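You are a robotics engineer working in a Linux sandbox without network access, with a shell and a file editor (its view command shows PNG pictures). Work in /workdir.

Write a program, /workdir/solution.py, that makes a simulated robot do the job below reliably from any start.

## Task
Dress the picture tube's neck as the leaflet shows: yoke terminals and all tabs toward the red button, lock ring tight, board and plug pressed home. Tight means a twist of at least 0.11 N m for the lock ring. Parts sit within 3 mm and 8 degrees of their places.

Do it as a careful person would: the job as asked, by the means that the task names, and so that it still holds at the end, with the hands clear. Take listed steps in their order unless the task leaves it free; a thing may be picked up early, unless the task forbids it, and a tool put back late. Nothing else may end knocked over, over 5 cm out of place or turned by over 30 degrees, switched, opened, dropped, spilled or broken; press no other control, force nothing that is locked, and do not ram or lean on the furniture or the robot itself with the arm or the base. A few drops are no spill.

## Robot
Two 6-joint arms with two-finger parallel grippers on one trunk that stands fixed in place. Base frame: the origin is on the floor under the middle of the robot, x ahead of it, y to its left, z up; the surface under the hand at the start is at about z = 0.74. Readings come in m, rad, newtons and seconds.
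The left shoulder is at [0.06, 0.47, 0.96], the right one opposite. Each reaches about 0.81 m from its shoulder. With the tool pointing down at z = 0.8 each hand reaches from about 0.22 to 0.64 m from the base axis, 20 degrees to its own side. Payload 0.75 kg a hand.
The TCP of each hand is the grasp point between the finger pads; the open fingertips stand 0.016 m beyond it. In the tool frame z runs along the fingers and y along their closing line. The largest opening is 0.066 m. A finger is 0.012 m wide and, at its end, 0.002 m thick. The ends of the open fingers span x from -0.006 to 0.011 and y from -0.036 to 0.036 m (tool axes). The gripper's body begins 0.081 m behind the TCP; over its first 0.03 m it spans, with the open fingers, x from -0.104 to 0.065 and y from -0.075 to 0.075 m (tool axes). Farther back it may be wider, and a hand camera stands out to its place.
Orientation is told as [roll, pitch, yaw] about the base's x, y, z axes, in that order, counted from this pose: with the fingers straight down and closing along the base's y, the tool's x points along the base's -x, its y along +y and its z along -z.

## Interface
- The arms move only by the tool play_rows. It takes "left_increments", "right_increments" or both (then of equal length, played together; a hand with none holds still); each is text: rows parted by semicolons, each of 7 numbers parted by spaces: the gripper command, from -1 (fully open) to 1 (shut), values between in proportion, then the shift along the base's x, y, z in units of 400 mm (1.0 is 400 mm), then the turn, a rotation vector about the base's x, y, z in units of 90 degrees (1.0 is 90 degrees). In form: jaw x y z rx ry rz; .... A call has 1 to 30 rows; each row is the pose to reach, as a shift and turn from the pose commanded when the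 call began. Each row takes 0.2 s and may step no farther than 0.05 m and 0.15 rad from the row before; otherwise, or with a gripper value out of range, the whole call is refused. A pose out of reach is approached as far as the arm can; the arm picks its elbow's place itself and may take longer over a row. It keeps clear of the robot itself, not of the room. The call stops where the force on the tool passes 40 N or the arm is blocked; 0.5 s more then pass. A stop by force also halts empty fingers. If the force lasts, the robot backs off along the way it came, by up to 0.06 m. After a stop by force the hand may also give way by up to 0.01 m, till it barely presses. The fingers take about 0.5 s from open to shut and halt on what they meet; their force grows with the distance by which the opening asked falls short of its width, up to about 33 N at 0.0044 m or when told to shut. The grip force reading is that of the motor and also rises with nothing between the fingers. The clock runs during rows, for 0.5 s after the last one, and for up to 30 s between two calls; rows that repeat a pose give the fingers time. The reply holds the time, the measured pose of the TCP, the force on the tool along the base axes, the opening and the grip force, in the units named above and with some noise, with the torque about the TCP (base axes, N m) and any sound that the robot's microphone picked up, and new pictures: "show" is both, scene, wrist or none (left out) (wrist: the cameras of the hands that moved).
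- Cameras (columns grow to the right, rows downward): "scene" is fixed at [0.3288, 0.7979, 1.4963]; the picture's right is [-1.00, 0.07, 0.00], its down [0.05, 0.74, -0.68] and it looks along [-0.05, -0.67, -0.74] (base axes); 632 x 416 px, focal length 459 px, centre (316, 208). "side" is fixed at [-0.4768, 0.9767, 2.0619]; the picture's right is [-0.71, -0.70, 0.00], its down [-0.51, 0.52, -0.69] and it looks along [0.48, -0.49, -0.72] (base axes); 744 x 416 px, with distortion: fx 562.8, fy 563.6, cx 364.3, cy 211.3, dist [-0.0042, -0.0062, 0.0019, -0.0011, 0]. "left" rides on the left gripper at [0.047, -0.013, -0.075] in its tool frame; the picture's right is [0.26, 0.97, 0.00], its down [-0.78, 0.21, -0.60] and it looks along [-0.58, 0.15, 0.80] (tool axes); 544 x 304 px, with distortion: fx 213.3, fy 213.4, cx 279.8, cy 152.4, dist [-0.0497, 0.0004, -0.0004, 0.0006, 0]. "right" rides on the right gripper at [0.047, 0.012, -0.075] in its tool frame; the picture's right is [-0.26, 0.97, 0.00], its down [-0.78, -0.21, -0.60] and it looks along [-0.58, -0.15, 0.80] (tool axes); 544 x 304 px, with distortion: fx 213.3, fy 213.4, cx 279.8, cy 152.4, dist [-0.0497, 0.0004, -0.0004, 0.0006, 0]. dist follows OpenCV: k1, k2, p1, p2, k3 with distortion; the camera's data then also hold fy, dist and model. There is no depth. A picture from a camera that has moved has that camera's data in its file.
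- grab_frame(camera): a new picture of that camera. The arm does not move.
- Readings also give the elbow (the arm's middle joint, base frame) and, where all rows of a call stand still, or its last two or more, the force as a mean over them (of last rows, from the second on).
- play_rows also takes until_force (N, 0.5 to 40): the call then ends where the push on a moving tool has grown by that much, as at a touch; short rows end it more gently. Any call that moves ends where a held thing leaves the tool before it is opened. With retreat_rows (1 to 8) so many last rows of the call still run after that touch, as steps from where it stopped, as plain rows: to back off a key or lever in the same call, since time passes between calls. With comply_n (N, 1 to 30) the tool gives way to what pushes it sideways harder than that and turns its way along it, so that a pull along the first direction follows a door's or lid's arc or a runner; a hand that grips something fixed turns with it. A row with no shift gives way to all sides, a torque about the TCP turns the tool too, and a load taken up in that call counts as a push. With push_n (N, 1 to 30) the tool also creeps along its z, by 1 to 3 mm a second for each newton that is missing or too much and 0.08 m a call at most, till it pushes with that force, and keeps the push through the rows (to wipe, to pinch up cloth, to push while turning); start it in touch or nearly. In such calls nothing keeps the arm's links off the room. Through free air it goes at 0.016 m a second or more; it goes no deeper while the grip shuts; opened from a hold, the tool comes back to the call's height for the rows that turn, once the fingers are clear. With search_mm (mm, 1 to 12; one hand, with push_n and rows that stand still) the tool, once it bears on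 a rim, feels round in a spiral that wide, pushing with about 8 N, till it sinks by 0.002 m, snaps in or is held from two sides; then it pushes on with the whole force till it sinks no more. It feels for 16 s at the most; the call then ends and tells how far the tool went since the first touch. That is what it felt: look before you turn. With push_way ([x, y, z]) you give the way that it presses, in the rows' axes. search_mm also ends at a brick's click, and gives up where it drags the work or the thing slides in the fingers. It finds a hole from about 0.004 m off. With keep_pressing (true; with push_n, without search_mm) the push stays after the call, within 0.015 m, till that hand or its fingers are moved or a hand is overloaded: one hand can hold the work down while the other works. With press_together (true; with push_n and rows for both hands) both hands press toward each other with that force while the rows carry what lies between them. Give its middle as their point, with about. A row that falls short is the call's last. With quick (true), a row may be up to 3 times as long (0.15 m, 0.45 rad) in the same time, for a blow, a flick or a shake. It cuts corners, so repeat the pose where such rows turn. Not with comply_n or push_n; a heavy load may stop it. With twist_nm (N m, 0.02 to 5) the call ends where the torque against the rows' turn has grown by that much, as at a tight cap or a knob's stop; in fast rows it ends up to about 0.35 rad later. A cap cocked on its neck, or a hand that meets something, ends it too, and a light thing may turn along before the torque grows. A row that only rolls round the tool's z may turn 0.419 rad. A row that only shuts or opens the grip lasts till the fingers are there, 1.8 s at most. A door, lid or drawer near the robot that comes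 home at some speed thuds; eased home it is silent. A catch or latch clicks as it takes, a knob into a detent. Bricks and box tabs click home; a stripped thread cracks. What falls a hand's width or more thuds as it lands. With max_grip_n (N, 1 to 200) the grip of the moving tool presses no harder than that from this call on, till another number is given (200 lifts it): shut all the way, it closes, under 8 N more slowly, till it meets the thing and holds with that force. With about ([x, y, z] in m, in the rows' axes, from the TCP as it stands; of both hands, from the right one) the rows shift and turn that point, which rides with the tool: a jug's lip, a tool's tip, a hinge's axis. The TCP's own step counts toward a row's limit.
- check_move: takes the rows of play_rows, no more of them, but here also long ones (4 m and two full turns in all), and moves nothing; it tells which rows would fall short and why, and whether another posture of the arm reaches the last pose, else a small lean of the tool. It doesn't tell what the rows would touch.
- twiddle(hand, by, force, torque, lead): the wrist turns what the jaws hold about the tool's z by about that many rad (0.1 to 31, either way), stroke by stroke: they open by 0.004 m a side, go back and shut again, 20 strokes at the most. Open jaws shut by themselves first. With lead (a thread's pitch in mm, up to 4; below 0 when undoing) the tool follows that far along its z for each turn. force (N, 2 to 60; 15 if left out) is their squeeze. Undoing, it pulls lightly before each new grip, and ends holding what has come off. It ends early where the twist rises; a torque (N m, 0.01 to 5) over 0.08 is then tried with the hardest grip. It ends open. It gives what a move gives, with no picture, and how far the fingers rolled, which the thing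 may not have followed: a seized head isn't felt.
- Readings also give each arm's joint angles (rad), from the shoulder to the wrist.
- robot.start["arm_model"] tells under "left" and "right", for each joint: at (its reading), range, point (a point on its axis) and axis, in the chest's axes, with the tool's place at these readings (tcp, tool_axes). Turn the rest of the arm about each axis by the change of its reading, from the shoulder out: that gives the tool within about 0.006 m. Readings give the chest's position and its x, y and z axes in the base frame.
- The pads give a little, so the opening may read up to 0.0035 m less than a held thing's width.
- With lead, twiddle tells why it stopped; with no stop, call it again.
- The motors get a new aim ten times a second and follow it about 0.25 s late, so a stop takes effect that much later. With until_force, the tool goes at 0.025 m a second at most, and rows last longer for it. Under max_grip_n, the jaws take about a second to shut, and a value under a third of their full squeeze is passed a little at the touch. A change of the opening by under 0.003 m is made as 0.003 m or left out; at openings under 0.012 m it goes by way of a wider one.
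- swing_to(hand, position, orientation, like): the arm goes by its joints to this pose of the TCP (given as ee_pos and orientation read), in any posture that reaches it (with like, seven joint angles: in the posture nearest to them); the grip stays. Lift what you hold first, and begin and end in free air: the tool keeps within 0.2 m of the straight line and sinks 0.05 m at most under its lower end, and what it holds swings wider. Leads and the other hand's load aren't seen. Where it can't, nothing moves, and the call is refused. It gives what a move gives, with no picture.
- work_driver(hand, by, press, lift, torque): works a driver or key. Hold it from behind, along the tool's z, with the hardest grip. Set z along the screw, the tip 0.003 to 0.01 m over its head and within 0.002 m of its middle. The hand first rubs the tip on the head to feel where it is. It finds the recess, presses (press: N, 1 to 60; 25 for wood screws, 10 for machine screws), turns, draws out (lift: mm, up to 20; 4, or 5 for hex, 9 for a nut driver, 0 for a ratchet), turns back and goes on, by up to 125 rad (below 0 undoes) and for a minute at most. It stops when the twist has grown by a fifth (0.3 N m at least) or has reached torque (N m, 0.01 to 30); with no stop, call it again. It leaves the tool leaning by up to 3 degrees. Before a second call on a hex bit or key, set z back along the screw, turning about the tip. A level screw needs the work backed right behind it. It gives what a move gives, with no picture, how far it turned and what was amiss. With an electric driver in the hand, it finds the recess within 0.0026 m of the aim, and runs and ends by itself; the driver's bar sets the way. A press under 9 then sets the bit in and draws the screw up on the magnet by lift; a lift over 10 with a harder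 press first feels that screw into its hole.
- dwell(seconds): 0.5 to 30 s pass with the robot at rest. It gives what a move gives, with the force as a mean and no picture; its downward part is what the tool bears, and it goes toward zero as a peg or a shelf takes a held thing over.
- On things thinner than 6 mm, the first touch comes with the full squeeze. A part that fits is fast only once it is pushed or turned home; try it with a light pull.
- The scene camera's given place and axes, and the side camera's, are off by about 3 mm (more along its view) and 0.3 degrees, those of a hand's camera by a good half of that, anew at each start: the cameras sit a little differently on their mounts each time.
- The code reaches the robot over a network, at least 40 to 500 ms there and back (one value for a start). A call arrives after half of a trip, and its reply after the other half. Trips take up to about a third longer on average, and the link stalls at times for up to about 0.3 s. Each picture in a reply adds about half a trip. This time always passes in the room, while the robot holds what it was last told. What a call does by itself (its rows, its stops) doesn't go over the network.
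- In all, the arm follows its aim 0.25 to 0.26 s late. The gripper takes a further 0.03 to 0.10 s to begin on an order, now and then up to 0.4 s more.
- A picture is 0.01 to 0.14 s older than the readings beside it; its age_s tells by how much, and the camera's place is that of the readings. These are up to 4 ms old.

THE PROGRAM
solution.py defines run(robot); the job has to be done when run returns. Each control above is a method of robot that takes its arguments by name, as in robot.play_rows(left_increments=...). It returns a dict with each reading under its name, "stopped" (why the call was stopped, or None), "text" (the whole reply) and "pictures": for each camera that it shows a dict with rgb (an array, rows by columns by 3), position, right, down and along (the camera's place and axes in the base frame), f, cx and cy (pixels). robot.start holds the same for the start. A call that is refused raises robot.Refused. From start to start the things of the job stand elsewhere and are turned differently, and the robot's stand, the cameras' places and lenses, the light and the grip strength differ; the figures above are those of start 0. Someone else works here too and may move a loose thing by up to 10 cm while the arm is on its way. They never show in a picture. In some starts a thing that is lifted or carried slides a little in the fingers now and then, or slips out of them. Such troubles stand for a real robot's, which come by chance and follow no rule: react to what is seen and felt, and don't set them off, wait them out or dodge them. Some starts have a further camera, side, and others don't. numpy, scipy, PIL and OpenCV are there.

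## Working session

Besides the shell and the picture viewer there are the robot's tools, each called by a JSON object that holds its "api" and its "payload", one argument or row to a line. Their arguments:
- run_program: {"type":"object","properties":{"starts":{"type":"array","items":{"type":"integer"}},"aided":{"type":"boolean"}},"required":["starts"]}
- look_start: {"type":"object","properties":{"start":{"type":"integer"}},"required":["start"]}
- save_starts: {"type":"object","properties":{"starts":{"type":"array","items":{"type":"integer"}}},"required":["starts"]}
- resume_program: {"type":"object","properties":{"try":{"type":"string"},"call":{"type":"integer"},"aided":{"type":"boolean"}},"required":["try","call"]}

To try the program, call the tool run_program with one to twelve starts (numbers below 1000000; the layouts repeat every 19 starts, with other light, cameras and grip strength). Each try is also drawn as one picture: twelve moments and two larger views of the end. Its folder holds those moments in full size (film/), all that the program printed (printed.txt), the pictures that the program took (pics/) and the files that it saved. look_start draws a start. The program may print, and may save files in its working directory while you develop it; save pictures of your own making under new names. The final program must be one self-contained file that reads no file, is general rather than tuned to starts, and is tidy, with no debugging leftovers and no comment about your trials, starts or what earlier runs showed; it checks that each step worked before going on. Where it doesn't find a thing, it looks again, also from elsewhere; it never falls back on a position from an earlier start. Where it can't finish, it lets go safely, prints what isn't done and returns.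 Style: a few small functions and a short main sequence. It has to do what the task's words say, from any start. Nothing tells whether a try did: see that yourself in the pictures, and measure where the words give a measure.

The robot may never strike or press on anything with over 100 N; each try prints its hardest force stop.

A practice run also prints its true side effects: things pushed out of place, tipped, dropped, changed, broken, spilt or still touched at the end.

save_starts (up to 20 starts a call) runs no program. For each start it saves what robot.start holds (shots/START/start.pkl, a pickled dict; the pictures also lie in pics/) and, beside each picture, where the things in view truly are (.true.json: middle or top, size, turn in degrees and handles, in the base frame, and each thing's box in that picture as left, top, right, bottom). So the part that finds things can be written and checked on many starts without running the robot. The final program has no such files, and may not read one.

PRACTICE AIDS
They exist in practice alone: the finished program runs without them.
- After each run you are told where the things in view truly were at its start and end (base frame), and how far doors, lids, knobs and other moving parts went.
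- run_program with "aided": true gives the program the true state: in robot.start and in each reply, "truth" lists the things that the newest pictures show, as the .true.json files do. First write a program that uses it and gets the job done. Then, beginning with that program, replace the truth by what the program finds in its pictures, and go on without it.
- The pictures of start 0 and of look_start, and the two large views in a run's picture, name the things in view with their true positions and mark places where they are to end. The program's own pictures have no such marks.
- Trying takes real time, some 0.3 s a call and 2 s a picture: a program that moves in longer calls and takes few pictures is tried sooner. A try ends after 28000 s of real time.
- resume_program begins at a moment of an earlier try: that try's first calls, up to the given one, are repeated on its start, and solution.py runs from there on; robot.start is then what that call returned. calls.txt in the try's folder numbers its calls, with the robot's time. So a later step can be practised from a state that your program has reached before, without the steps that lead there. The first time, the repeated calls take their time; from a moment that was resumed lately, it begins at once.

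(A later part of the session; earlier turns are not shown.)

```bash
cd /workdir; cat src/60_hold.py src/65_seat.py
```

```text
# ---------------------------------------------------------------- choosing how to hold things

@dataclass
class Grasp:
    """A tool pose in a part's frame, the part's width between the fingers, and how much it is disliked."""
    tool: np.ndarray
    width: float
    cost: float
    spare: float = 14 * MM

    @property
    def opening(self):
        return min(self.width + self.spare, OPEN)


@dataclass
class Plan:
    """How to take a part: q holds the joint readings on the way in."""
    cost: float
    mark: Mark = None
    arm: Arm = None
    grasp: Grasp = None
    q: np.ndarray = None


LEANS = np.arange(-48, 49, 8) * DEG
YAWS = np.arange(0, 360, 15) * DEG


def pinch(yaw, lean, lowest):
    """The tool pose that pinches round a part's axis, with the lowest corner of the fingertips at a height."""
    axes = hand_axes(yaw, lean)
    corner = FINGERTIP + 5 * MM * X * np.sign(lean)
    contact = FINGERTIP + 5 * MM * X * np.clip(lean / (40 * DEG), -1, 1)
    origin = -axes @ contact
    origin[2] = lowest - (axes @ corner)[2]
    return frame(origin, axes)


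@functools.cache
def grasps(name, lowest):
    """All the ways to hold a part; on a ring, the fingertips come down to lowest. Thin rings hold best on a flat."""
    def cost(lean):
        return (lean / (45 * DEG) - 0.2) ** 2

    if name == "plug":
        return [Grasp(frame(8 * MM * Z, hand_axes(yaw, lean)) @ frame(-FINGERTIP + depth * MM * Z), 20 * MM,
                      (4.5 - depth) ** 2 / 30 + (spare < 14) / 2 + ramp(abs(lean), 50 * DEG, 120 * DEG), spare * MM)
                for yaw in (0, np.pi) for lean in np.arange(-135, 136, 7.5) * DEG for depth in (-2, 2, 4.5) for spare in (7, 14)]
    if name == "board":
        return [Grasp(pinch(yaw * DEG, lean, 17 * MM), width * MM, cost(lean))
                for yaw, width in ((0, 20), (90, 12), (180, 20), (270, 12)) for lean in LEANS]
    if name == "yoke":
        return [Grasp(frame(74 * MM * Z, hand_axes(yaw, lean)) @ frame(-FINGERTIP + 8 * MM * Z), 30 * MM, cost(lean))
                for yaw in YAWS for lean in np.arange(-64, 65, 8) * DEG]
    shape = SHAPES[name]
    corner = 0.8 * (shape.height < 5 * MM)
    return [Grasp(pinch(yaw, lean, lowest), 2 * shape.solids[0].radius - MM, cost(lean) + corner * (i % 2))
            for i, yaw in enumerate(YAWS) for lean in LEANS if shape.period == ROUND or abs(np.sin(yaw)) < 0.88]


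def grasps_at(bench, name, pose):
    """The same for a part at a pose: the fingers may reach past a ring on a rest, but not one on the neck."""
    if name == "lock ring":
        return grasps(name, 3 * MM)
    if bench.on_neck(pose):
        return grasps(name, 0.8 * MM)
    return grasps(name, -5 * MM if pose[2, 3] > MAT + 5 * MM else -0.5 * MM)


def ways(arm, tools, rise=None):
    """Costs and joint readings for coming to tool poses: straight down from rise above, or else along the fingers."""
    back = -45 * MM * tools[..., :3, 2] if rise is None else rise * Z
    inner = arm.joints_for(tools)
    q = np.stack([arm.joints_for(shifted(tools, back * share), inner[..., 3]) for share in (1, 0.5)] + [inner], -2)
    steady = abs(np.diff(q, axis=-2)).max((-1, -2)) < 0.6
    return np.where(steady, awkwardness(arm, q).max(-1), np.inf), q


@dataclass
class Berths:
    """Poses where a part may be set down from rise above, each with a cost."""
    poses: np.ndarray
    costs: np.ndarray
    rise: float

    def choose(self, bench, arm, grasp, without, known=None):
        """Cost, pose and joint readings of the best berth for a part held in a certain way."""
        def surcharge(index):
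            key = (q[index][-1] / 0.01).round().tobytes()
            if key not in known:
                known[key] = tightness(bench, arm, q[index], grasp.width + 8 * MM, without, -MM, 14 * MM)
            return known[key]

        known = {} if known is None else known
        tools = self.poses @ grasp.tool
        lift = max(-apply(grasp.tool, fingers(grasp.width).points)[:, 2].min(), 0) + 1.5 * MM
        costs, q = ways(arm, shifted(tools, lift * Z), self.rise - lift)
        best, cost = cheapest(costs + self.costs, surcharge, 12)
        return (cost, None, None) if best is None else (cost, self.poses[best], q[best])


def best_grasp(bench, mark, pose, berths, onward):
    """The cheapest plan to take a part lying at a pose and bring it to a berth. onward remembers the second half."""
    def surcharge(index):
        arm, grasp = bench.arms[index[0]], options[index[1]]
        if (key := (arm.name, id(grasp))) not in onward:
            onward[key] = berths.choose(bench, arm, grasp, mark, onward.setdefault(arm.name, {}))[0]
        if onward[key] == np.inf or clearance(bench, arm, q[index][-1], grasp.width, mark) < 2 * MM:
            return np.inf
        return onward[key] + tightness(bench, arm, q[index], grasp.opening, mark)

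    options = grasps_at(bench, mark.name, pose)
    tools = pose @ np.array([grasp.tool for grasp in options])
    costs, q = map(np.array, zip(*(ways(arm, tools) for arm in bench.arms)))
    whim = np.random.default_rng(bench.setbacks).random(costs.shape) * min(0.3 * bench.setbacks, 1)
    best, cost = cheapest(costs + whim + [grasp.cost for grasp in options], surcharge)
    return Plan(cost, mark, bench.arms[best[0]], options[best[1]], q[best]) if best else Plan(cost)


def free_places(bench, name, mark=None):
    """Berths where a part could lie out of the way: on an empty rest, or else on the job board."""
    tube = spot(bench.tube.pose)
    parts = [other.middle for other in bench.loose if other is not mark]
    rests = [spot(pose) for shape, pose in bench.fixtures
             if shape is REST and name in ON_RESTS and all(length(spot(pose) - part) > 60 * MM for part in parts)]
    grid = [tube + (x, y, 0) for x in np.arange(-0.16, 0.1, 0.02) for y in np.arange(-0.32, 0.33, 0.02)]
    places = sorted(rests, key=lambda place: abs(place[1]))[:4]
    count = len(places)
    for place in sorted(grid, key=lambda place: length(place[:2] - (0.36, 0))):
        if len(places) < count + 4 and all(length(place - other) > 55 * MM for other in places[count:]):
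            places += [place] * int(bench.room_at(place, mark) > SHAPES[name].radius + 14 * MM)
    yaws = heading(bench.tube.pose) + np.arange(0, 2 * np.pi - 1e-6 if SHAPES[name].period else 1e-6, 30 * DEG)
    poses = np.array([upright(place, yaw) @ lying(name) for place in places for yaw in yaws]).reshape(-1, 4, 4)
    return Berths(poses, 1.0 * (name in ON_RESTS) * (poses[:, 2, 3] < MAT + 5 * MM), 40 * MM)


def way_stations(bench, mark, seats):
    """The free places, each with the cost of taking the part up from there again and going on to its seat."""
    berths, onward = free_places(bench, mark.name, mark), {}
    berths.costs += [best_grasp(bench, mark, pose, seats, onward).cost for pose in berths.poses]
    return berths


# ---------------------------------------------------------------- taking hold of things

SLIP = np.array([1.5 * MM, 0.5 * MM, 1.5 * MM, 1.2 * DEG, 6 * DEG, 3 * DEG])
SLIPS = [np.array([x * MM, 0, z * MM, 0, tip * DEG, 0])
         for tips in ((0, -14, 14), (-28, 28, -45, 45)) for x, z in ((0, 0), (5, 0), (-5, 0), (0, 5), (0, -5)) for tip in tips]


def grip_seen(bench, view, spread, widths, slip=np.zeros(6)):
    """How well the held part is seen near where it would be after a slip, and its pose in the tool frame."""
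    arm = view.arm
    pads = frame(FINGERTIP - 4 * MM * Z)
    guess = inverse(arm.eye) @ pads @ nudge(slip) @ inverse(pads) @ arm.grip
    sighting = fit(view, SHAPES[arm.held], guess, spread, inverse(arm.grip) @ pads, bench.scenery(view)[:-1], widths)
    return (sighting.share, arm.eye @ sighting.pose) if sighting else (0.0, arm.grip)


def feel_grip(bench, arm, fresh=False):
    """Look how the part sits in the fingers, with nothing in front of it. What is known stands unless it has slid."""
    if arm.width < 3 * MM:
        raise Trouble(f"the {arm.held} has slipped out of the fingers")
    view = arm.look()
    if arm.held == "cushion":
        guess = inverse(arm.eye) @ arm.grip
        scores, poses = match(view, SHAPES["cushion"], guess[None], guess @ frame(6 * MM * Z), 10 * MM)
        print("   cushion", scores, offset(guess, poses[0]) * 1e3)  # dev
        if scores[0] < 0.15:
            raise BadGrip("the cushion is not seen in the fingers")
    else:
        fits = [(grip_seen(bench, view, SLIP / 30, (2,))[0] + 0.15 * (not fresh), arm.grip)]
        for slip in SLIPS:
            if max(share for share, _ in fits) < 0.7 or len(fits) == 1:
                fits.append(grip_seen(bench, view, SLIP, (5, 3, 2, 2), slip))
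        share, grip = max(fits[fresh:], key=lambda found: found[0])
        print("   grip", np.array([f[0] for f in fits]), offset(inverse(arm.grip), inverse(grip)) * [1e3, 1e3, 1e3, 57, 57, 57], arm.width)  # dev
        if share < 0.45:
            raise BadGrip(f"the {arm.held} is not seen in the fingers")
        arm.grip = grip
    return bench.observe(view)


def moved(a, b):
    distance, angle = gap(a, b)
    return distance > 8 * MM or angle > 15 * DEG


def withdraw(bench, arm):
    """Raise the hand into free air, and what it holds clear of the neck."""
    points = apply(arm.pose, fingers(arm.width).points)
    if arm.held:
        points = np.vstack([points, apply(arm.pose @ arm.grip, SHAPES[arm.held].points)])
    close = length((points - bench.tube.middle)[:, :2]) < 36 * MM
    if close.any():
        arm.go(shifted(arm.pose, max(bench.top + 10 * MM - points[close, 2].min(), 10 * MM) * Z), 6 * MM)
    else:
        arm.go(shifted(arm.pose @ frame(-30 * MM * Z), 15 * MM * Z), 5 * MM)


def take(bench, plan):
    """Pick a part up, after two close looks at it."""
    arm, mark, grasp, planned = plan.arm, plan.mark, plan.grasp, plan.mark.pose
    print(mark.name, arm.name, "cost %.2f lean %.0f" % (plan.cost, 180 - slant(grasp.tool) / DEG), grasp.tool[2, 0] < 0, plan.q[-1], "cpu %.0f" % time.process_time(), arm.reply["clock"])  # dev
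    bench.last_seen = mark.middle
    arm.open_to(grasp.opening)
    travel(bench, arm, plan.q[0])
    mark.spread = LOOSE
    for back in (20 * MM, 0):
        view = glance(bench, arm)
        if mark not in bench.loose or not mark.seen_in(view) or moved(planned, mark.pose):
            raise Trouble(f"the {mark.name} is not where it was")
        print("   mark", offset(planned, mark.pose) * [1e3, 1e3, 1e3, 57, 57, 57], mark.spread is FLAT, round(mark.sightings[-1].share, 2))  # dev
        arm.settle(mark.pose @ grasp.tool @ frame(-back * Z))
    arm.grip = inverse(arm.pose) @ mark.pose
    arm.open_to(grasp.width - 7 * MM if mark.name == "cushion" else 0)
    print("   width", arm.width, grasp.width, arm.reply[arm.name + "_gripper_force"], offset(mark.pose @ grasp.tool, arm.pose) * [1e3, 1e3, 1e3, 57, 57, 57])  # dev
    if not -4 * MM < arm.width - grasp.width + 7 * MM * (mark.name == "cushion") < 4 * MM:
        arm.open_to(grasp.opening)
        raise Trouble(f"the fingers did not close on the {mark.name}")
    bench.loose.remove(mark)
    arm.held, arm.grip = mark.name, shifted(arm.grip, -(arm.grip @ frame(mark.shape.level * Z))[1, 3] * Y)
    withdraw(bench, arm)
    feel_grip(bench, arm, True)


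def carry_to(bench, arm, berths):
    """Bring the held part over the berth that suits its grip best, and tell which that is."""
    _, pose, q = berths.choose(bench, arm, Grasp(inverse(arm.grip), arm.width, 0), arm.held)
    if pose is None:
        raise BadGrip(f"the {arm.held} cannot be set down as it is held")
    travel(bench, arm, q[0])
    return pose


def overhang(arm):
    """How far the fingertips stand out below the held part."""
    return -apply(inverse(arm.grip), fingers(arm.width).points)[:, 2].min()


def let_go(arm):
    arm.open_to(min(arm.width + 10 * MM, OPEN))
    arm.held = None


def put_down(bench, arm, berths):
    """Lay the held part down on the job board or on a rest."""
    name, pose = arm.held, carry_to(bench, arm, berths)
    glance(bench, arm)
    goal = pose @ inverse(arm.grip)
    level = max(level for level in LEVELS if level < (pose @ inverse(lying(name)))[2, 3] + 5 * MM)
    goal[2, 3] += max(level + 0.7 * MM - apply(pose, SHAPES[name].points)[:, 2].min(),
                      MAT + MM - apply(goal, fingers(arm.width).points)[:, 2].min())
    arm.settle(shifted(goal, 5 * MM * Z), MM)
    arm.go(goal, 2 * MM)
    let_go(arm)
    mark = bench.add(bench.loose, name, pose, LOOSE)
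    withdraw(bench, arm)
    examine(bench, mark)


# ---------------------------------------------------------------- putting things on the neck

# How far above its seat a part comes to rest before it is screwed or pressed home.
STANDS_PROUD = {"lock ring": 6 * MM, "board": 1.5 * MM, "plug": 1.5 * MM}
SEATED = np.array([0.5 * MM, 0.5 * MM, 5 * MM, 4 * DEG, 4 * DEG, 0.5])


def seat_for(bench, name):
    """Where the next part belongs: on the neck's axis, turned like the tube, on top of those before it."""
    heights = {"board": 174 * MM, "plug": 199 * MM}
    below = sum(38 * MM if mark.name == "yoke" else mark.shape.height for mark in bench.stack[1:])
    return bench.tube.pose @ frame(heights.get(name, 70 * MM + below) * Z)


def seats_for(bench, name):
    """The seat and the poses that are as good, given the part's symmetry; they are reached from above the whole stack."""
    seat, shape = seat_for(bench, name), SHAPES[name]
    yaws = np.arange(0, 2 * np.pi - 1e-6, 2 * np.pi if name == "board" else shape.period or 15 * DEG)
    room = 25 * MM if name == "cushion" else 12 * MM
    return Berths(seat @ upright(0 * Z, yaws), 0 * yaws, bench.top + room - seat[2, 3] - shape.points[:, 2].min())


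def mouth_height(bench, name):
    """How far above its seat a part meets what it has to fit on."""
    travels = {"cushion": 104 * MM, "yoke": 98 * MM, "board": 11.5 * MM, "plug": 8 * MM}
    return travels.get(name) or bench.stack[2].pose[2, 3] + SHAPES["yoke"].height - seat_for(bench, name)[2, 3]


def line_up(bench, arm, target, within, look):
    """Bring the held part to a pose by the tube, looking at both. Tells how far the tube is from its mapped place."""
    shift = np.zeros(3)
    for attempt in range(4):
        arm.settle(shifted(target(), shift) @ inverse(arm.grip), within)
        shift = bench.stack_shift(look(bench, arm))
        miss = offset(shifted(target(), shift), arm.pose @ arm.grip)
        print("   miss", miss * [1e3, 1e3, 1e3, 57, 57, 57], "shift", shift * 1e3)  # dev
        if length(miss[:2]) < within * (1 + attempt / 3) and abs(miss[2]) < 1.5 * MM and length(miss[3:]) < 2 * DEG:
            break
    return shift


def enter(bench, arm, above, clear):
    """Start the held part on what it fits on. Where it catches, draw back and aim again."""
    mouth, first = mouth_height(bench, arm.held), arm.grip
    for _ in range(4):
        shift = line_up(bench, arm, lambda: above(mouth + 2 * MM), 0.9 * MM, glance)
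        arm.wiggle(shifted(above(mouth - 6.5 * MM), shift) @ inverse(arm.grip))
        view = glance(bench, arm)
        share, grip = grip_seen(bench, view, SLIP * [0.3, 0.3, 0.3, 0.5, 1, 1], (3, 2))
        miss = offset(shifted(above(mouth), bench.stack_shift(view)), arm.pose @ grip)
        print("   entered", miss * [1e3, 1e3, 1e3, 57, 57, 57], "share", round(share, 2), "tipped %.1f" % (gap(grip, arm.grip)[1] / DEG), arm.reply[arm.name + "_force"])  # dev
        if share > 0.35 and miss[2] < -4 * MM and length(miss[3:5]) < 6 * DEG:
            return shift
        arm.go(shifted(arm.pose, (clear - mouth + 7 * MM) * Z), 3 * MM)
        feel_grip(bench, arm)
        if gap(first, arm.grip)[1] > 6 * DEG:
            break
    raise BadGrip(f"the {arm.held} does not go on")


def thread_on(bench, arm):
    """Lower the held part on to the neck, let go of it there and see that it sits right."""
    name = arm.held
    seats = seats_for(bench, name)
    seat = carry_to(bench, arm, seats)
    spin, clear = inverse(seats.poses[0]) @ seat, seats.rise - 6 * MM

    def above(height):
        return shifted(seat_for(bench, name) @ spin, height * Z)

    shift = line_up(bench, arm, lambda: above(clear), 1.5 * MM, feel_grip)
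    if name != "cushion":
        shift = enter(bench, arm, above, clear)
    end = above(max(1.5 * MM + overhang(arm), 0.5 * MM, STANDS_PROUD.get(name, 0)))
    arm.go(shifted(end, shift) @ inverse(arm.grip), 4 * MM)
    print("   down", offset(end, arm.pose @ arm.grip) * [1e3, 1e3, 1e3, 57, 57, 57], "%.1f" % (overhang(arm) * 1e3), arm.reply[arm.name + "_force"])  # dev
    let_go(arm)
    mark = bench.add(bench.stack, name, above(STANDS_PROUD.get(name, 0)), SEATED)
    arm.go(shifted(arm.pose, 15 * MM * Z))
    view = glance(bench, arm)
    withdraw(bench, arm)
    glance(bench, arm)
    confirm(bench, mark, view)


def shoulder_covered(bench, view):
    """The cushion does not stand out from the dark funnel, but it hides the tube's light shoulder."""
    tube = inverse(view.pose) @ bench.tube.pose
    points = apply(tube, Pipe.circle(24 * MM, 73 * MM, 2 * MM))
    rgb, seen = view.sample(view.project(points)[None])
    rgb = rgb[0, seen[0] & (cast(points, [(SHAPES["tube"], tube)])[0] > 1)]
    print("   shoulder", len(rgb), likeness(rgb, "glass").mean())  # dev
    return len(rgb) > 25 and likeness(rgb, "glass").mean() < 0.2


def sits_right(bench, mark, view):
    if mark.name == "cushion":
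        return view and shoulder_covered(bench, view)
    period = 2 * np.pi if mark.name == "board" else mark.shape.period
    spin = wrap(heading(mark.pose) - heading(bench.tube.pose), period) if period else 0
    miss = spot(mark.pose - mark.expected)
    print("   seated", miss * 1e3, "tilt %.1f spin %.1f" % (slant(mark.pose) / DEG, spin / DEG), np.array([s.share for s in mark.sightings]))  # dev
    return mark.sightings and length(miss) < 2.8 * MM and max(np.sin(slant(mark.pose)), abs(spin)) < 4.5 * DEG


def confirm(bench, mark, view=None):
    """See that the uppermost part sits right, if need be from other sides. If it does not, it counts as loose."""
    for side in (0.7, -0.7, 1.6, -1.6):
        if sits_right(bench, mark, view):
            return
        view = inspect(bench, mark.middle, 0.13, heading(bench.tube.pose) + side, 45 * DEG)
    if not sits_right(bench, mark, view):
        bench.loose.append(bench.stack.pop())
        raise Trouble(f"the {mark.name} is not seen to sit right")


def plan_for(bench, name):
    """The best plan to take a part of this kind, and the way stations if it has to be laid down in between."""
    seats, onward = seats_for(bench, name), {}
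    marks = [mark for mark in bench.loose if mark.name == name]
    plan = min((best_grasp(bench, mark, mark.pose, seats, onward) for mark in marks), key=lambda plan: plan.cost)
    stations = None
    for mark in marks if plan.cost > 2 else ():
        berths = way_stations(bench, mark, seats)
        ferry = best_grasp(bench, mark, mark.pose, berths, {})
        print("   direct", plan.cost, "ferry", ferry.cost, len(berths.poses), time.process_time())  # dev
        if ferry.cost + 1 < plan.cost:
            plan, stations = ferry, berths
    return plan, stations


def fetch(bench, name):
    """Take a part of this kind in a way that lets it be fitted, and tell which arm has it."""
    for _ in range(3):
        for mark in [mark for mark in bench.loose if mark.name == name]:
            if bench.setbacks or not mark.examined and (name in ("board", "plug") or mark.spread is LOOSE):
                examine(bench, mark)
        if not any(mark.name == name for mark in bench.loose):
            search(bench, name, bench.last_seen)
            if name in bench.missing():
                raise Lost(f"the {name} is nowhere to be seen")
            continue
        plan, stations = plan_for(bench, name)
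        if not plan.arm:
            raise Trouble(f"no way is found to bring the {name} to the neck")
        take(bench, plan)
        if not stations:
            return plan.arm
        put_down(bench, plan.arm, stations)
    raise Trouble(f"the {name} is not to be had")
```

```bash
cd /workdir; cat src/70_finish.py dev/rec.py dev/r2.py dev/x4.py dev/trials.py tools/build.sh tools/lib.py
```

```text
# ---------------------------------------------------------------- screwing down and pressing home

PRESS = 15  # newtons on the lock ring; the yoke then turns along only at about twice the twist that is asked for
WIDE = 0.054


def plumb(bench, point, height):
    """The tool pose with a point of it on the neck's axis: fingers straight down, camera on the button's side."""
    return bench.tube.pose @ frame((height - bench.tube.pose[2, 3]) * Z, hand_axes(np.pi)) @ frame(-point)


def come_down(bench, point, height, opening):
    """Bring the better placed hand down the neck's axis. Tells which it is and its pose there."""
    over = plumb(bench, point, bench.top + 25 * MM)
    arm = min(bench.arms, key=lambda arm: (awkwardness(arm, arm.joints_for(over)), length(arm.shoulder - spot(over))))
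    arm.open_to(opening)
    travel(bench, arm, arm.joints_for(over))
    for level in (bench.top + 8 * MM, height):
        shift = bench.stack_shift(glance(bench, arm))
        arm.settle(goal := shifted(plumb(bench, point, level), shift))
    return arm, goal


def stroke(arm, place, angle, newtons, **options):
    """Grip the lock ring and turn it clockwise, pressing on it. Tells whether the turn went all the way."""
    arm.roll(-arm.side * angle / 2)
    arm.settle(arm.tool_at(np.append(arm.near(place)[:5], arm.q[5])))
    arm.open_to(0)
    if abs(arm.width - 0.041) > 3 * MM:
        arm.open_to(WIDE)
        raise Trouble("the fingers did not close on the lock ring")
    path = np.linspace(arm.q, arm.q + arm.side * angle * np.eye(6)[5], 3 + int(abs(angle) / 0.13))
    arm.play([arm.pressing(path[0], newtons)] * 3)
    done = arm.play([arm.pressing(q, newtons) for q in (*path, path[-1])], **options)
    print("   stroke %.0f" % (angle / DEG), done, "rolled %.0f" % (arm.side * (arm.q[5] - path[0, 5]) / DEG), arm.reply[arm.name + "_force"], arm.reply[arm.name + "_ft_torque"], arm.width, "tip %.1f" % (spot(arm.pose @ frame(FINGERTIP))[2] * 1e3))  # dev
    arm.play([arm.aims(arm.q, 0)] * 2)
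    arm.open_to(WIDE)
    return done


def tab_angles(bench):
    """How far the terminals and each tab stand clockwise from the red button."""
    return np.array([wrap(heading(bench.tube.pose) - heading(mark.pose)) for mark in bench.stack
                     if mark.name in ("yoke", *MAGNETS)])


def follow_tabs(bench, arm, place):
    """Find the uppermost tab and tell how far it has gone clockwise. All under it is taken to have gone along."""
    top, angles = bench.stack[-2], np.arange(-180, 180) * DEG
    for side in (0, 2.1, -2.1):
        arm.roll(wrap(arm.joints_for(place @ upright(0 * Z, side + tab_angles(bench)[-1]))[5]))
        view = arm.look()
        points = apply(inverse(view.pose) @ top.pose, turn(Z, angles) @ (np.array([29, 0, 3]) * MM))
        rgb, seen = view.sample(view.project(points)[None])
        scores = ndimage.uniform_filter1d((likeness(rgb, "yellow") * seen)[0], 21, mode="wrap")
        pose = top.pose @ upright(0 * Z, angles[scores.argmax()])
        if scores.max() > 0.6 and (sighting := bench.measure(view, top.name, pose, bench.scenery(view, top), True)):
            angle = wrap(heading(view.pose @ sighting.pose) - heading(top.pose))
            print("   tabs", side, round(scores.max(), 2), angles[scores.argmax()] / DEG, round(angle / DEG, 1), round(sighting.share, 2))  # dev
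            for mark in bench.stack[2:]:
                mark.reset(mark.pose @ upright(0 * Z, angle))
            return -angle
    raise Trouble("the tabs are not to be seen")


def screw_down(bench, arm, place):
    """Turn the lock ring till it is so tight that it takes the tabs along, against the friction of the press."""
    free = True
    for _ in range(24):
        free = stroke(arm, place, 2.9, PRESS, twist_nm=0.15) if free else stroke(arm, place, 16 * DEG, PRESS)
        if follow_tabs(bench, arm, place) > 7 * DEG:
            return
    raise Trouble("the lock ring does not get tight")


def true_up(bench, arm, place):
    """Turn the locked parts back with no press, then forward to the button in a last tightening stroke."""
    def error():
        return (tab_angles(bench).max() + tab_angles(bench).min()) / 2

    for _ in range(12):
        if error() > -7 * DEG:
            stroke(arm, place, max(-error() - 13 * DEG, -2.9), 0)
            follow_tabs(bench, arm, place)
        else:
            stroke(arm, place, min(2 * DEG - error(), 2.9), PRESS)
            if follow_tabs(bench, arm, place) > 4 * DEG and abs(error()) < 1.6 * DEG:
                return
    raise Trouble("the tabs do not come to the red button")


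def tighten(bench, mark):
    """Screw the lock ring tight and leave the terminals and tabs toward the red button."""
    seat = bench.stack[-2].expected[2, 3] + bench.stack[-2].shape.height
    for attempt in range(3):
        arm, place = come_down(bench, FINGERTIP * Z, seat + 5.5 * MM, WIDE)
        if attempt == 0:
            screw_down(bench, arm, place)
        true_up(bench, arm, place)
        mark.reset(frame([*mark.pose[:2, 3], seat], mark.pose[:3, :3]))
        withdraw(bench, arm)
        for side in (-0.5, 0.5):
            inspect(bench, spot(bench.tube.pose) + 0.13 * Z, 0.14, heading(bench.tube.pose) + side, 30 * DEG, wholly=True)
        print("   tight", (mark.pose[2, 3] - seat) * 1e3, tab_angles(bench) / DEG, [len(m.sightings) for m in bench.stack])  # dev
        if abs(tab_angles(bench).max() + tab_angles(bench).min()) < 4 * DEG:
            break
    if mark.pose[2, 3] > seat + 2 * MM:
        raise Trouble("the lock ring is tight before it is down")


def press_home(bench, mark):
    """Press the board or the plug down with shut fingertips till it snaps in."""
    top = bench.top
    arm, place = come_down(bench, FINGERTIP, top + 1.5 * MM, 0)
    q = arm.near(shifted(place, -2 * MM * Z))
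    for newtons in range(8, 50, 4):
        done = arm.play([arm.pressing(q, newtons)] * 3)
        print("   press", newtons, arm.reply[arm.name + "_force"], offset(place, arm.pose)[:3] * 1e3, arm.sounds)  # dev
        if not done or snapped(bench) or gap(arm.pose, place)[0] > 8 * MM:
            break
    arm.play([arm.aims(arm.q, 0)] * 2)
    withdraw(bench, arm)
    if not snapped(bench):
        raise Trouble(f"the {mark.name} does not snap in")
    mark.reset(shifted(mark.pose, -STANDS_PROUD[mark.name] * Z))
    glance(bench, arm)


def snapped(bench):
    return any(word in arm.sounds for arm in bench.arms for word in ("snap", "click"))


# ---------------------------------------------------------------- the job

FINISH = {"lock ring": tighten, "board": press_home, "plug": press_home}


def recover(bench):
    """Get the hands into free air. A part that has slipped out over the neck may have dropped to its seat."""
    for arm in bench.arms:
        name, place = arm.held, arm.pose @ arm.grip
        if arm.width < 3 * MM:
            arm.held = None
        if bench.tube and clearance(bench, arm, arm.q, arm.width) < 12 * MM:
            withdraw(bench, arm)
        if name and not arm.held:
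            bench.last_seen = np.append(place[:2, 3], MAT)
            if bench.on_neck(place):
                seat = shifted(seat_for(bench, name), STANDS_PROUD.get(name, 0) * Z)
                confirm(bench, bench.add(bench.stack, name, seat, SEATED))


def place_part(bench, name):
    """Get a part of this kind to its seat, from wherever it is now."""
    arm = next((arm for arm in bench.arms if arm.held), None) or fetch(bench, name)
    try:
        thread_on(bench, arm)
    except BadGrip:
        put_down(bench, arm, free_places(bench, name))
        raise


def fit_part(bench, index):
    """Fit the part with this place in the order. After a setback, take stock and try again."""
    name = ORDER[index]
    for arm in bench.arms:
        arm.sounds = ""
    for bench.setbacks in range(10):
        try:
            recover(bench)
            if len(bench.stack) < index + 2:
                place_part(bench, name)
            if name in FINISH:
                FINISH[name](bench, bench.stack[-1])
            return
        except Trouble as trouble:
            print(f"Setback: {trouble}.")
    raise Trouble(f"the {name} could not be fitted")


def stand_clear(bench):
    """Lay down what the hands still hold, and take them away."""
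    for step in (recover, lay_down_all, park):
        try:
            step(bench)
        except Trouble as trouble:
            print(f"While standing clear: {trouble}.")


def lay_down_all(bench):
    for arm in bench.arms:
        if arm.held:
            put_down(bench, arm, free_places(bench, arm.held))


def run(robot):
    bench, fitted = Bench(robot), 0
    try:
        survey(bench)
        for fitted in range(len(ORDER)):
            fit_part(bench, fitted)
        print("The neck is dressed.")
    except (Trouble, Lost) as trouble:
        print(f"Stopped: {trouble}. Not done: {', '.join(ORDER[fitted:])}.")
    stand_clear(bench)

import pickle,time,os,sys
np.set_printoptions(precision=2,suppress=True,linewidth=200)
LIMIT=1500; CALLS=1400
class Overtime(Exception): pass
class Recorder:
    def __init__(s,robot):
        s.t0=time.time(); s.n0=0
        s.robot=robot; s.start=robot.start; s.Refused=robot.Refused; s.f=open('rec.pkl','wb'); s.n=-1; s.truth={}; s.keep('start',{},robot.start)
    def keep(s,name,k,r):
        s.n+=1; s.last=r
        if not isinstance(r,Exception):
            r=dict(r); r['pictures']={c:{**p,'rgb':cv2.imencode('.png',p['rgb'])[1]} for c,p in r.get('pictures',{}).items()}
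        pickle.dump((name,k,r if isinstance(r,dict) else str(r)),s.f); s.f.flush()
    def __getattr__(s,name):
        def call(**k):
            if time.time()-s.t0>LIMIT or s.n-s.n0>CALLS: raise Overtime()
            try: r=getattr(s.robot,name)(**k)
            except s.Refused as e: s.keep(name,k,e); print('REFUSED',name,e); raise
            s.keep(name,k,r)
            if r.get('stopped'): print(f'  [{s.n}] STOP',name,r['stopped'])
            for l in r['text'].split('\n'):
                if not l.startswith(('left_','right_','left joints allow','right joints allow','clock','chest')) and l.strip() and name!='grab_frame' and l not in str(r.get('stopped')): print(f'  [{s.n}] text:',l[:300])
            return r
        return call

def _globals(): return {id(v):k for k,v in globals().items() if isinstance(v,(type,np.ndarray,Shape))}
def checkpoint(bench,label):
    G=_globals(); rec=bench.robot
    class P(pickle.Pickler):
        def persistent_id(s,o): return '*robot' if o is rec else G.get(id(o))
    with open(f'cp_{rec.n}.pkl','wb') as f: P(f).dump(bench)
    print(f'== checkpoint {rec.n} {label} cpu {time.process_time():.0f}')
def restore(path,robot):
    class U(pickle.Unpickler):
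        def persistent_load(s,k): return robot if k=='*robot' else globals()[k]
    return U(open(path,'rb')).load()
def begin(robot):
    """fresh bench, or the one of the checkpoint named in dev/resume.txt"""
    robot=Recorder(robot)
    if robot.start['clock']<1: return Bench(robot),False
    d,n=open('/workdir/dev/resume.txt').read().split(); robot.n=robot.n0=int(n); open('first.txt','w').write(n); open('from.txt','w').write(d)
    return restore(f'/workdir/runs/{d}/cp_{n}.pkl',robot),True
VERBOSE=True

CENTRE={'cushion':(0,3),'yoke':(2.5,43),'spacer':(0,1.5),'lock ring':(0,6),'board':(0,12.5),'plug':(0,4),'tube':(0,93)}
def true_near(T,name,pose):
    x,z=CENTRE.get(name,(5.5,2)); p=spot(pose@frame((x*MM,0,z*MM)))
    key={'yoke':'yoke','spacer':'spacer','cushion':'cushion','lock ring':'lock','board':'neck board','plug':'plug','tube':'picture tube'}.get(name,'magnet')
    T=[t for t in T if key in t['name']]
    return (p,min(T,key=lambda t:length(np.array(t['centre'])-p))) if T else (p,None)
def log_bias(bench,view):
    T=bench.robot.last.get('truth'); T=T['things'] if isinstance(T,dict) else T; arm=view.arm
    if not T or not arm.held or length(spot(arm.pose)-spot(bench.tube.pose)-.17*Z)>.06: return
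    p0,t0=true_near(T,'tube',bench.tube.pose); p,t=true_near(T,arm.held,arm.pose@arm.grip)
    if t and t0:
        e=(p-p0-bench.stack_shift(view))-(np.array(t['centre'])-t0['centre']); y=unit(arm.pose[:3,1]*[1,1,0]); u=np.cross(y,Z)
        print(bench.robot.n,arm.held.replace(' ','_'),arm.name,*('%.2f'%(v*1e3) for v in (e@u,e@y,e[2])),t['tilt'],'%.1f'%(slant(arm.pose@arm.grip)/DEG),'%.0f'%(180-slant(arm.pose)/DEG),file=open('bias.txt','a'))
_observe=Bench.observe
def _logged(bench,view,*a):
    r=_observe(bench,view,*a)
    if isinstance(bench.robot,Recorder): log_bias(bench,view)
    return r
Bench.observe=_logged

import builtins
def print(*a,**k):
    if 'file' in k: return builtins.print(*a,**k)
    with open('log.txt','a') as f: builtins.print(*a,file=f)
    if a and isinstance(a[0],str) and a[0].startswith(('Setback','Stopped','The neck','While','end')): builtins.print(*a)

def truth_of(bench,keys):
    T=bench.robot.last.get('truth') or []; T=T['things'] if isinstance(T,dict) else T
    return [(t['name'][:4],t['centre'],t['yaw'],t['tilt']) for t in T if any(k in t['name'] for k in keys)]
def run(robot):
    global VERBOSE; VERBOSE=False
    bench,resumed=begin(robot); fitted=0
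    try:
        if not resumed:
            survey(bench)
            print('survey cpu %.0f'%time.process_time(),bench.missing(),spot(bench.tube.pose)*1e3)
        for fitted in range(getattr(bench,'index',0),len(ORDER)):
            bench.index=fitted; checkpoint(bench,ORDER[fitted]); fit_part(bench,fitted)
        print("The neck is dressed.")
    except (Trouble,Lost) as trouble:
        print(f"Stopped: {trouble}. Not done: {', '.join(ORDER[fitted:])}.")
    except Overtime: print('end: overtime at',ORDER[fitted],bench.robot.n); return
    stand_clear(bench)
    print('end cpu %.0f clock %.0f calls %d wall %.0f'%(time.process_time(),bench.arms[0].reply['clock'],bench.robot.n,time.time()-bench.robot.t0))

SC=[1e3,1e3,1e3,57,57,57]
def show(bench,arm,label,keys=('lock','yoke')):
    r=bench.robot.last; T=r.get('truth') or []; T=T['things'] if isinstance(T,dict) else T
    print(label,bench.robot.n,'tip z %.1f'%(spot(arm.pose@frame(FINGERTIP))[2]*1e3),'w',arm.width,arm.reply[arm.name+'_force'],arm.reply[arm.name+'_ft_torque'],[(t['name'][:4],t['centre'],t['yaw'],t['tilt']) for t in T if any(k in t['name'] for k in keys)])
def run(robot):
    global VERBOSE; VERBOSE=False
    bench,resumed=begin(robot)
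    exec(open('/workdir/dev/trials.py').read(),{**globals(),'bench':bench,'robot':bench.robot})
arm=bench.arms[1]; arm.read(robot.start); q0=arm.q.copy()
def sw(q):
    pose=arm.forward(np.array(q)); angles=Rotation.from_matrix(pose[:3,:3]@hand_axes(0).T).as_euler('xyz')
    try: arm.read(robot.robot.swing_to(hand='right',position=spot(pose).tolist(),orientation=angles.tolist(),like=np.insert(q,2,0).tolist())); return True
    except robot.Refused as e: return False
home=arm.aims(q0,0)
for q in ([1.11,.34,1.11,-.45,1.01,.75],[.67,.2,2.1,.46,.25,-.29],[.67,.2,1.7,.46,.6,-.29],[.67,.2,1.3,.46,1.01,-.29],[.67,.2,1.3,-.45,1.01,.75],[1.11,.34,1.11,.46,1.01,-.29],[.85,.2,2.1,.46,-.22,-.29],[1.11,.2,2.0,.46,-.22,-.29],[.9,.34,1.11,-.45,1.01,.75],[.67,.1,1.9,.46,-.23,-.29]):
    ok=sw(q); print(q,ok,arm.q,spot(arm.pose))
    if ok and q[1]!=.1: print('   back',sw(home))
for q in ([1.11,.34,1.11,-.45,1.01,.75],): print(q,sw(q))
#!/bin/bash
# build.sh [extra files]: solution.py = src/*.py + extras
cd /workdir; cat src/*.py "$@" > solution.py; python3 -m py_compile solution.py && wc -l solution.py
import sys,pickle,json,glob,time,os
os.environ['OMP_NUM_THREADS']=os.environ['OPENBLAS_NUM_THREADS']='1'
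for _f in sorted(glob.glob('/workdir/src/*.py')): exec(compile(open(_f).read(),_f,'exec'))
from PIL import Image
cv2.setNumThreads(1)
np.set_printoptions(precision=2,suppress=True,linewidth=220)
def truth(s):
    d={}
    for f in glob.glob(f'/workdir/shots/{s%19}/pics/*.true.json'):
        for t in json.load(open(f))['things']: d[t['name'],tuple(t['centre'])]=t
    return list(d.values())
RINGS={(-.09,.16):'cushion',(-.09,.24):'red ring',(-.09,.315):'blue ring',(-.005,.315):'spacer',(-.09,-.16):'spacer',(-.09,-.235):'blue ring',(-.09,-.31):'yellow ring',(-.005,-.235):'yellow ring',(-.005,-.31):'red ring'}
def true_poses(s):
    T=truth(s); g=lambda n:[t for t in T if t['name']==n][0]
    tb=np.array(g('picture tube')['centre']); out=[('tube',upright([*tb[:2],MAT],np.pi))]
    for k,n in RINGS.items(): out.append((n,upright([*(tb[:2]+k),.756],0 if k in((-.09,.24),(-.09,-.31)) else np.pi)))
    for n,m in(('lock ring','lock ring'),('board','neck board'),('yoke','deflection yoke')):
        t=g(m); P=upright([*t['centre'][:2],MAT],(t['yaw']-90)*DEG)
        out.append((n,P@frame([-.0025,0,0]) if n=='yoke' else P))
    return out
def overlay(view,items,size=300,zoom=None):
    """items: (shape, pose in camera, others); crop round the first"""
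    c=view.project(apply(items[0][1],items[0][0].points)); lo,hi=c.min(0),c.max(0); mid=(lo+hi)/2; half=zoom or max((hi-lo).max()*.62,14); k=size/2/half
    M=np.array([[-k,0,size/2+k*mid[0]],[0,-k,size/2+k*mid[1]]])
    im=(255*np.clip(view.image[...,:3]/235,0,1)**.75)*(0.55+.45*view.image[...,3:])+(1-view.image[...,3:])*[0,0,40]
    im=cv2.warpAffine(im.astype(np.uint8),M,(size,size),flags=cv2.INTER_CUBIC)
    for shape,pose,others in items:
        pts,_,_,px,n,a,b=expected_edges(view,shape,pose,others)
        if len(pts)==0: continue
        sh,ok=find_edges(view,px,n,a,b,2)
        for p,q,o in zip(px,px+n*sh[:,None],ok):
            cv2.circle(im,tuple((M@[*p,1]*4).astype(int)),4,(0,255,255) if o else (255,0,255),-1,cv2.LINE_AA,2)
            if o: cv2.line(im,tuple((M@[*p,1]*4).astype(int)),tuple((M@[*q,1]*4).astype(int)),(255,255,0),1,cv2.LINE_AA,2)
    return im
def label(im,text):
    for i,t in enumerate(text.split('\n')): cv2.putText(im,t,(2,12+13*i),0,.42,(0,255,0),1,cv2.LINE_AA)
    return im
def sheet(ims,cols=5,name='/workdir/v/a.png'):
    ims=list(ims)+[ims[0]*0]*(-len(ims)%cols)
    Image.fromarray(np.vstack([np.hstack(ims[i:i+cols]) for i in range(0,len(ims),cols)])).save(name)
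def records(d):
    out=[]
    with open(f'/workdir/runs/{d}/rec.pkl','rb') as f:
        while True:
            try: n,k,r=pickle.load(f)
            except (EOFError,pickle.UnpicklingError): return out
            out.append((n,k,r))
def decoded(r): return {**r,'pictures':{c:{**p,'rgb':cv2.imdecode(p['rgb'],1)} for c,p in r['pictures'].items()}}
class Replay:
    class Refused(Exception): pass
    class End(Exception): pass
    def __init__(s,d): s.R=records(d); s.start=decoded(s.R[0][2]); s.n=0
    def __getattr__(s,name):
        def call(**k):
            s.n+=1
            if s.n>=len(s.R) or s.R[s.n][0]!=name: raise s.End(f'call {s.n} {name}')
            if isinstance(s.R[s.n][2],str): raise s.Refused(s.R[s.n][2])
            return decoded(s.R[s.n][2])
        return call
def compare(bench,s):
    TP=true_poses(s); t=[x for x in truth(s) if 'plug' in x['name']][0]; TP.append(('plug',upright(t['centre'],t['yaw']*DEG)))
    shift=spot(bench.tube.pose)-spot(TP[0][1]) if bench.tube else 0*Z; print(' tube shift',shift*1e3,'missing',bench.missing()); 
    T=bench.tube.pose@inverse(TP[0][1]) if bench.tube else np.eye(4)
    for m in bench.loose+bench.stack:
        P=min([T@P for n,P in TP if n==m.name],key=lambda P:length(spot(P)-spot(m.pose)))
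        if m.name=='plug': o=np.r_[(spot(m.pose@frame(4*MM*Z))-spot(P))*1e3,slant(m.pose)/DEG-t['tilt'],m.pose[2,1]/DEG,wrap(np.arctan2(m.pose[1,1],m.pose[0,1])-t['yaw']*DEG,np.pi)/DEG]
        else: o=offset(P,m.pose)*[1e3,1e3,1e3,57,57,57]; o[5]=wrap(o[5],m.shape.period*57.3) if m.shape.period else 0
        if length(o[:3])>1.5 or length(o[3:])>3 or len(m.sightings)<2 or os.environ.get('ALL'): print(f'   {m.name:12s} n={len(m.sightings)}',o.round(1),'flat' if m.spread is FLAT else 'loose')
exec(open('/workdir/dev/rec.py').read())
def replay_from(d,n):
    """bench of checkpoint n, with a robot that replays what followed"""
    r=Replay(d); first=int(open(f'/workdir/runs/{d}/first.txt').read()) if os.path.exists(f'/workdir/runs/{d}/first.txt') else 0
    r.n=n-first; src=d
    if n==first and first: src=open(f'/workdir/runs/{d}/from.txt').read()
    return restore(f'/workdir/runs/{src}/cp_{n}.pkl',r)
np.set_printoptions(precision=2,suppress=True,linewidth=220)
```

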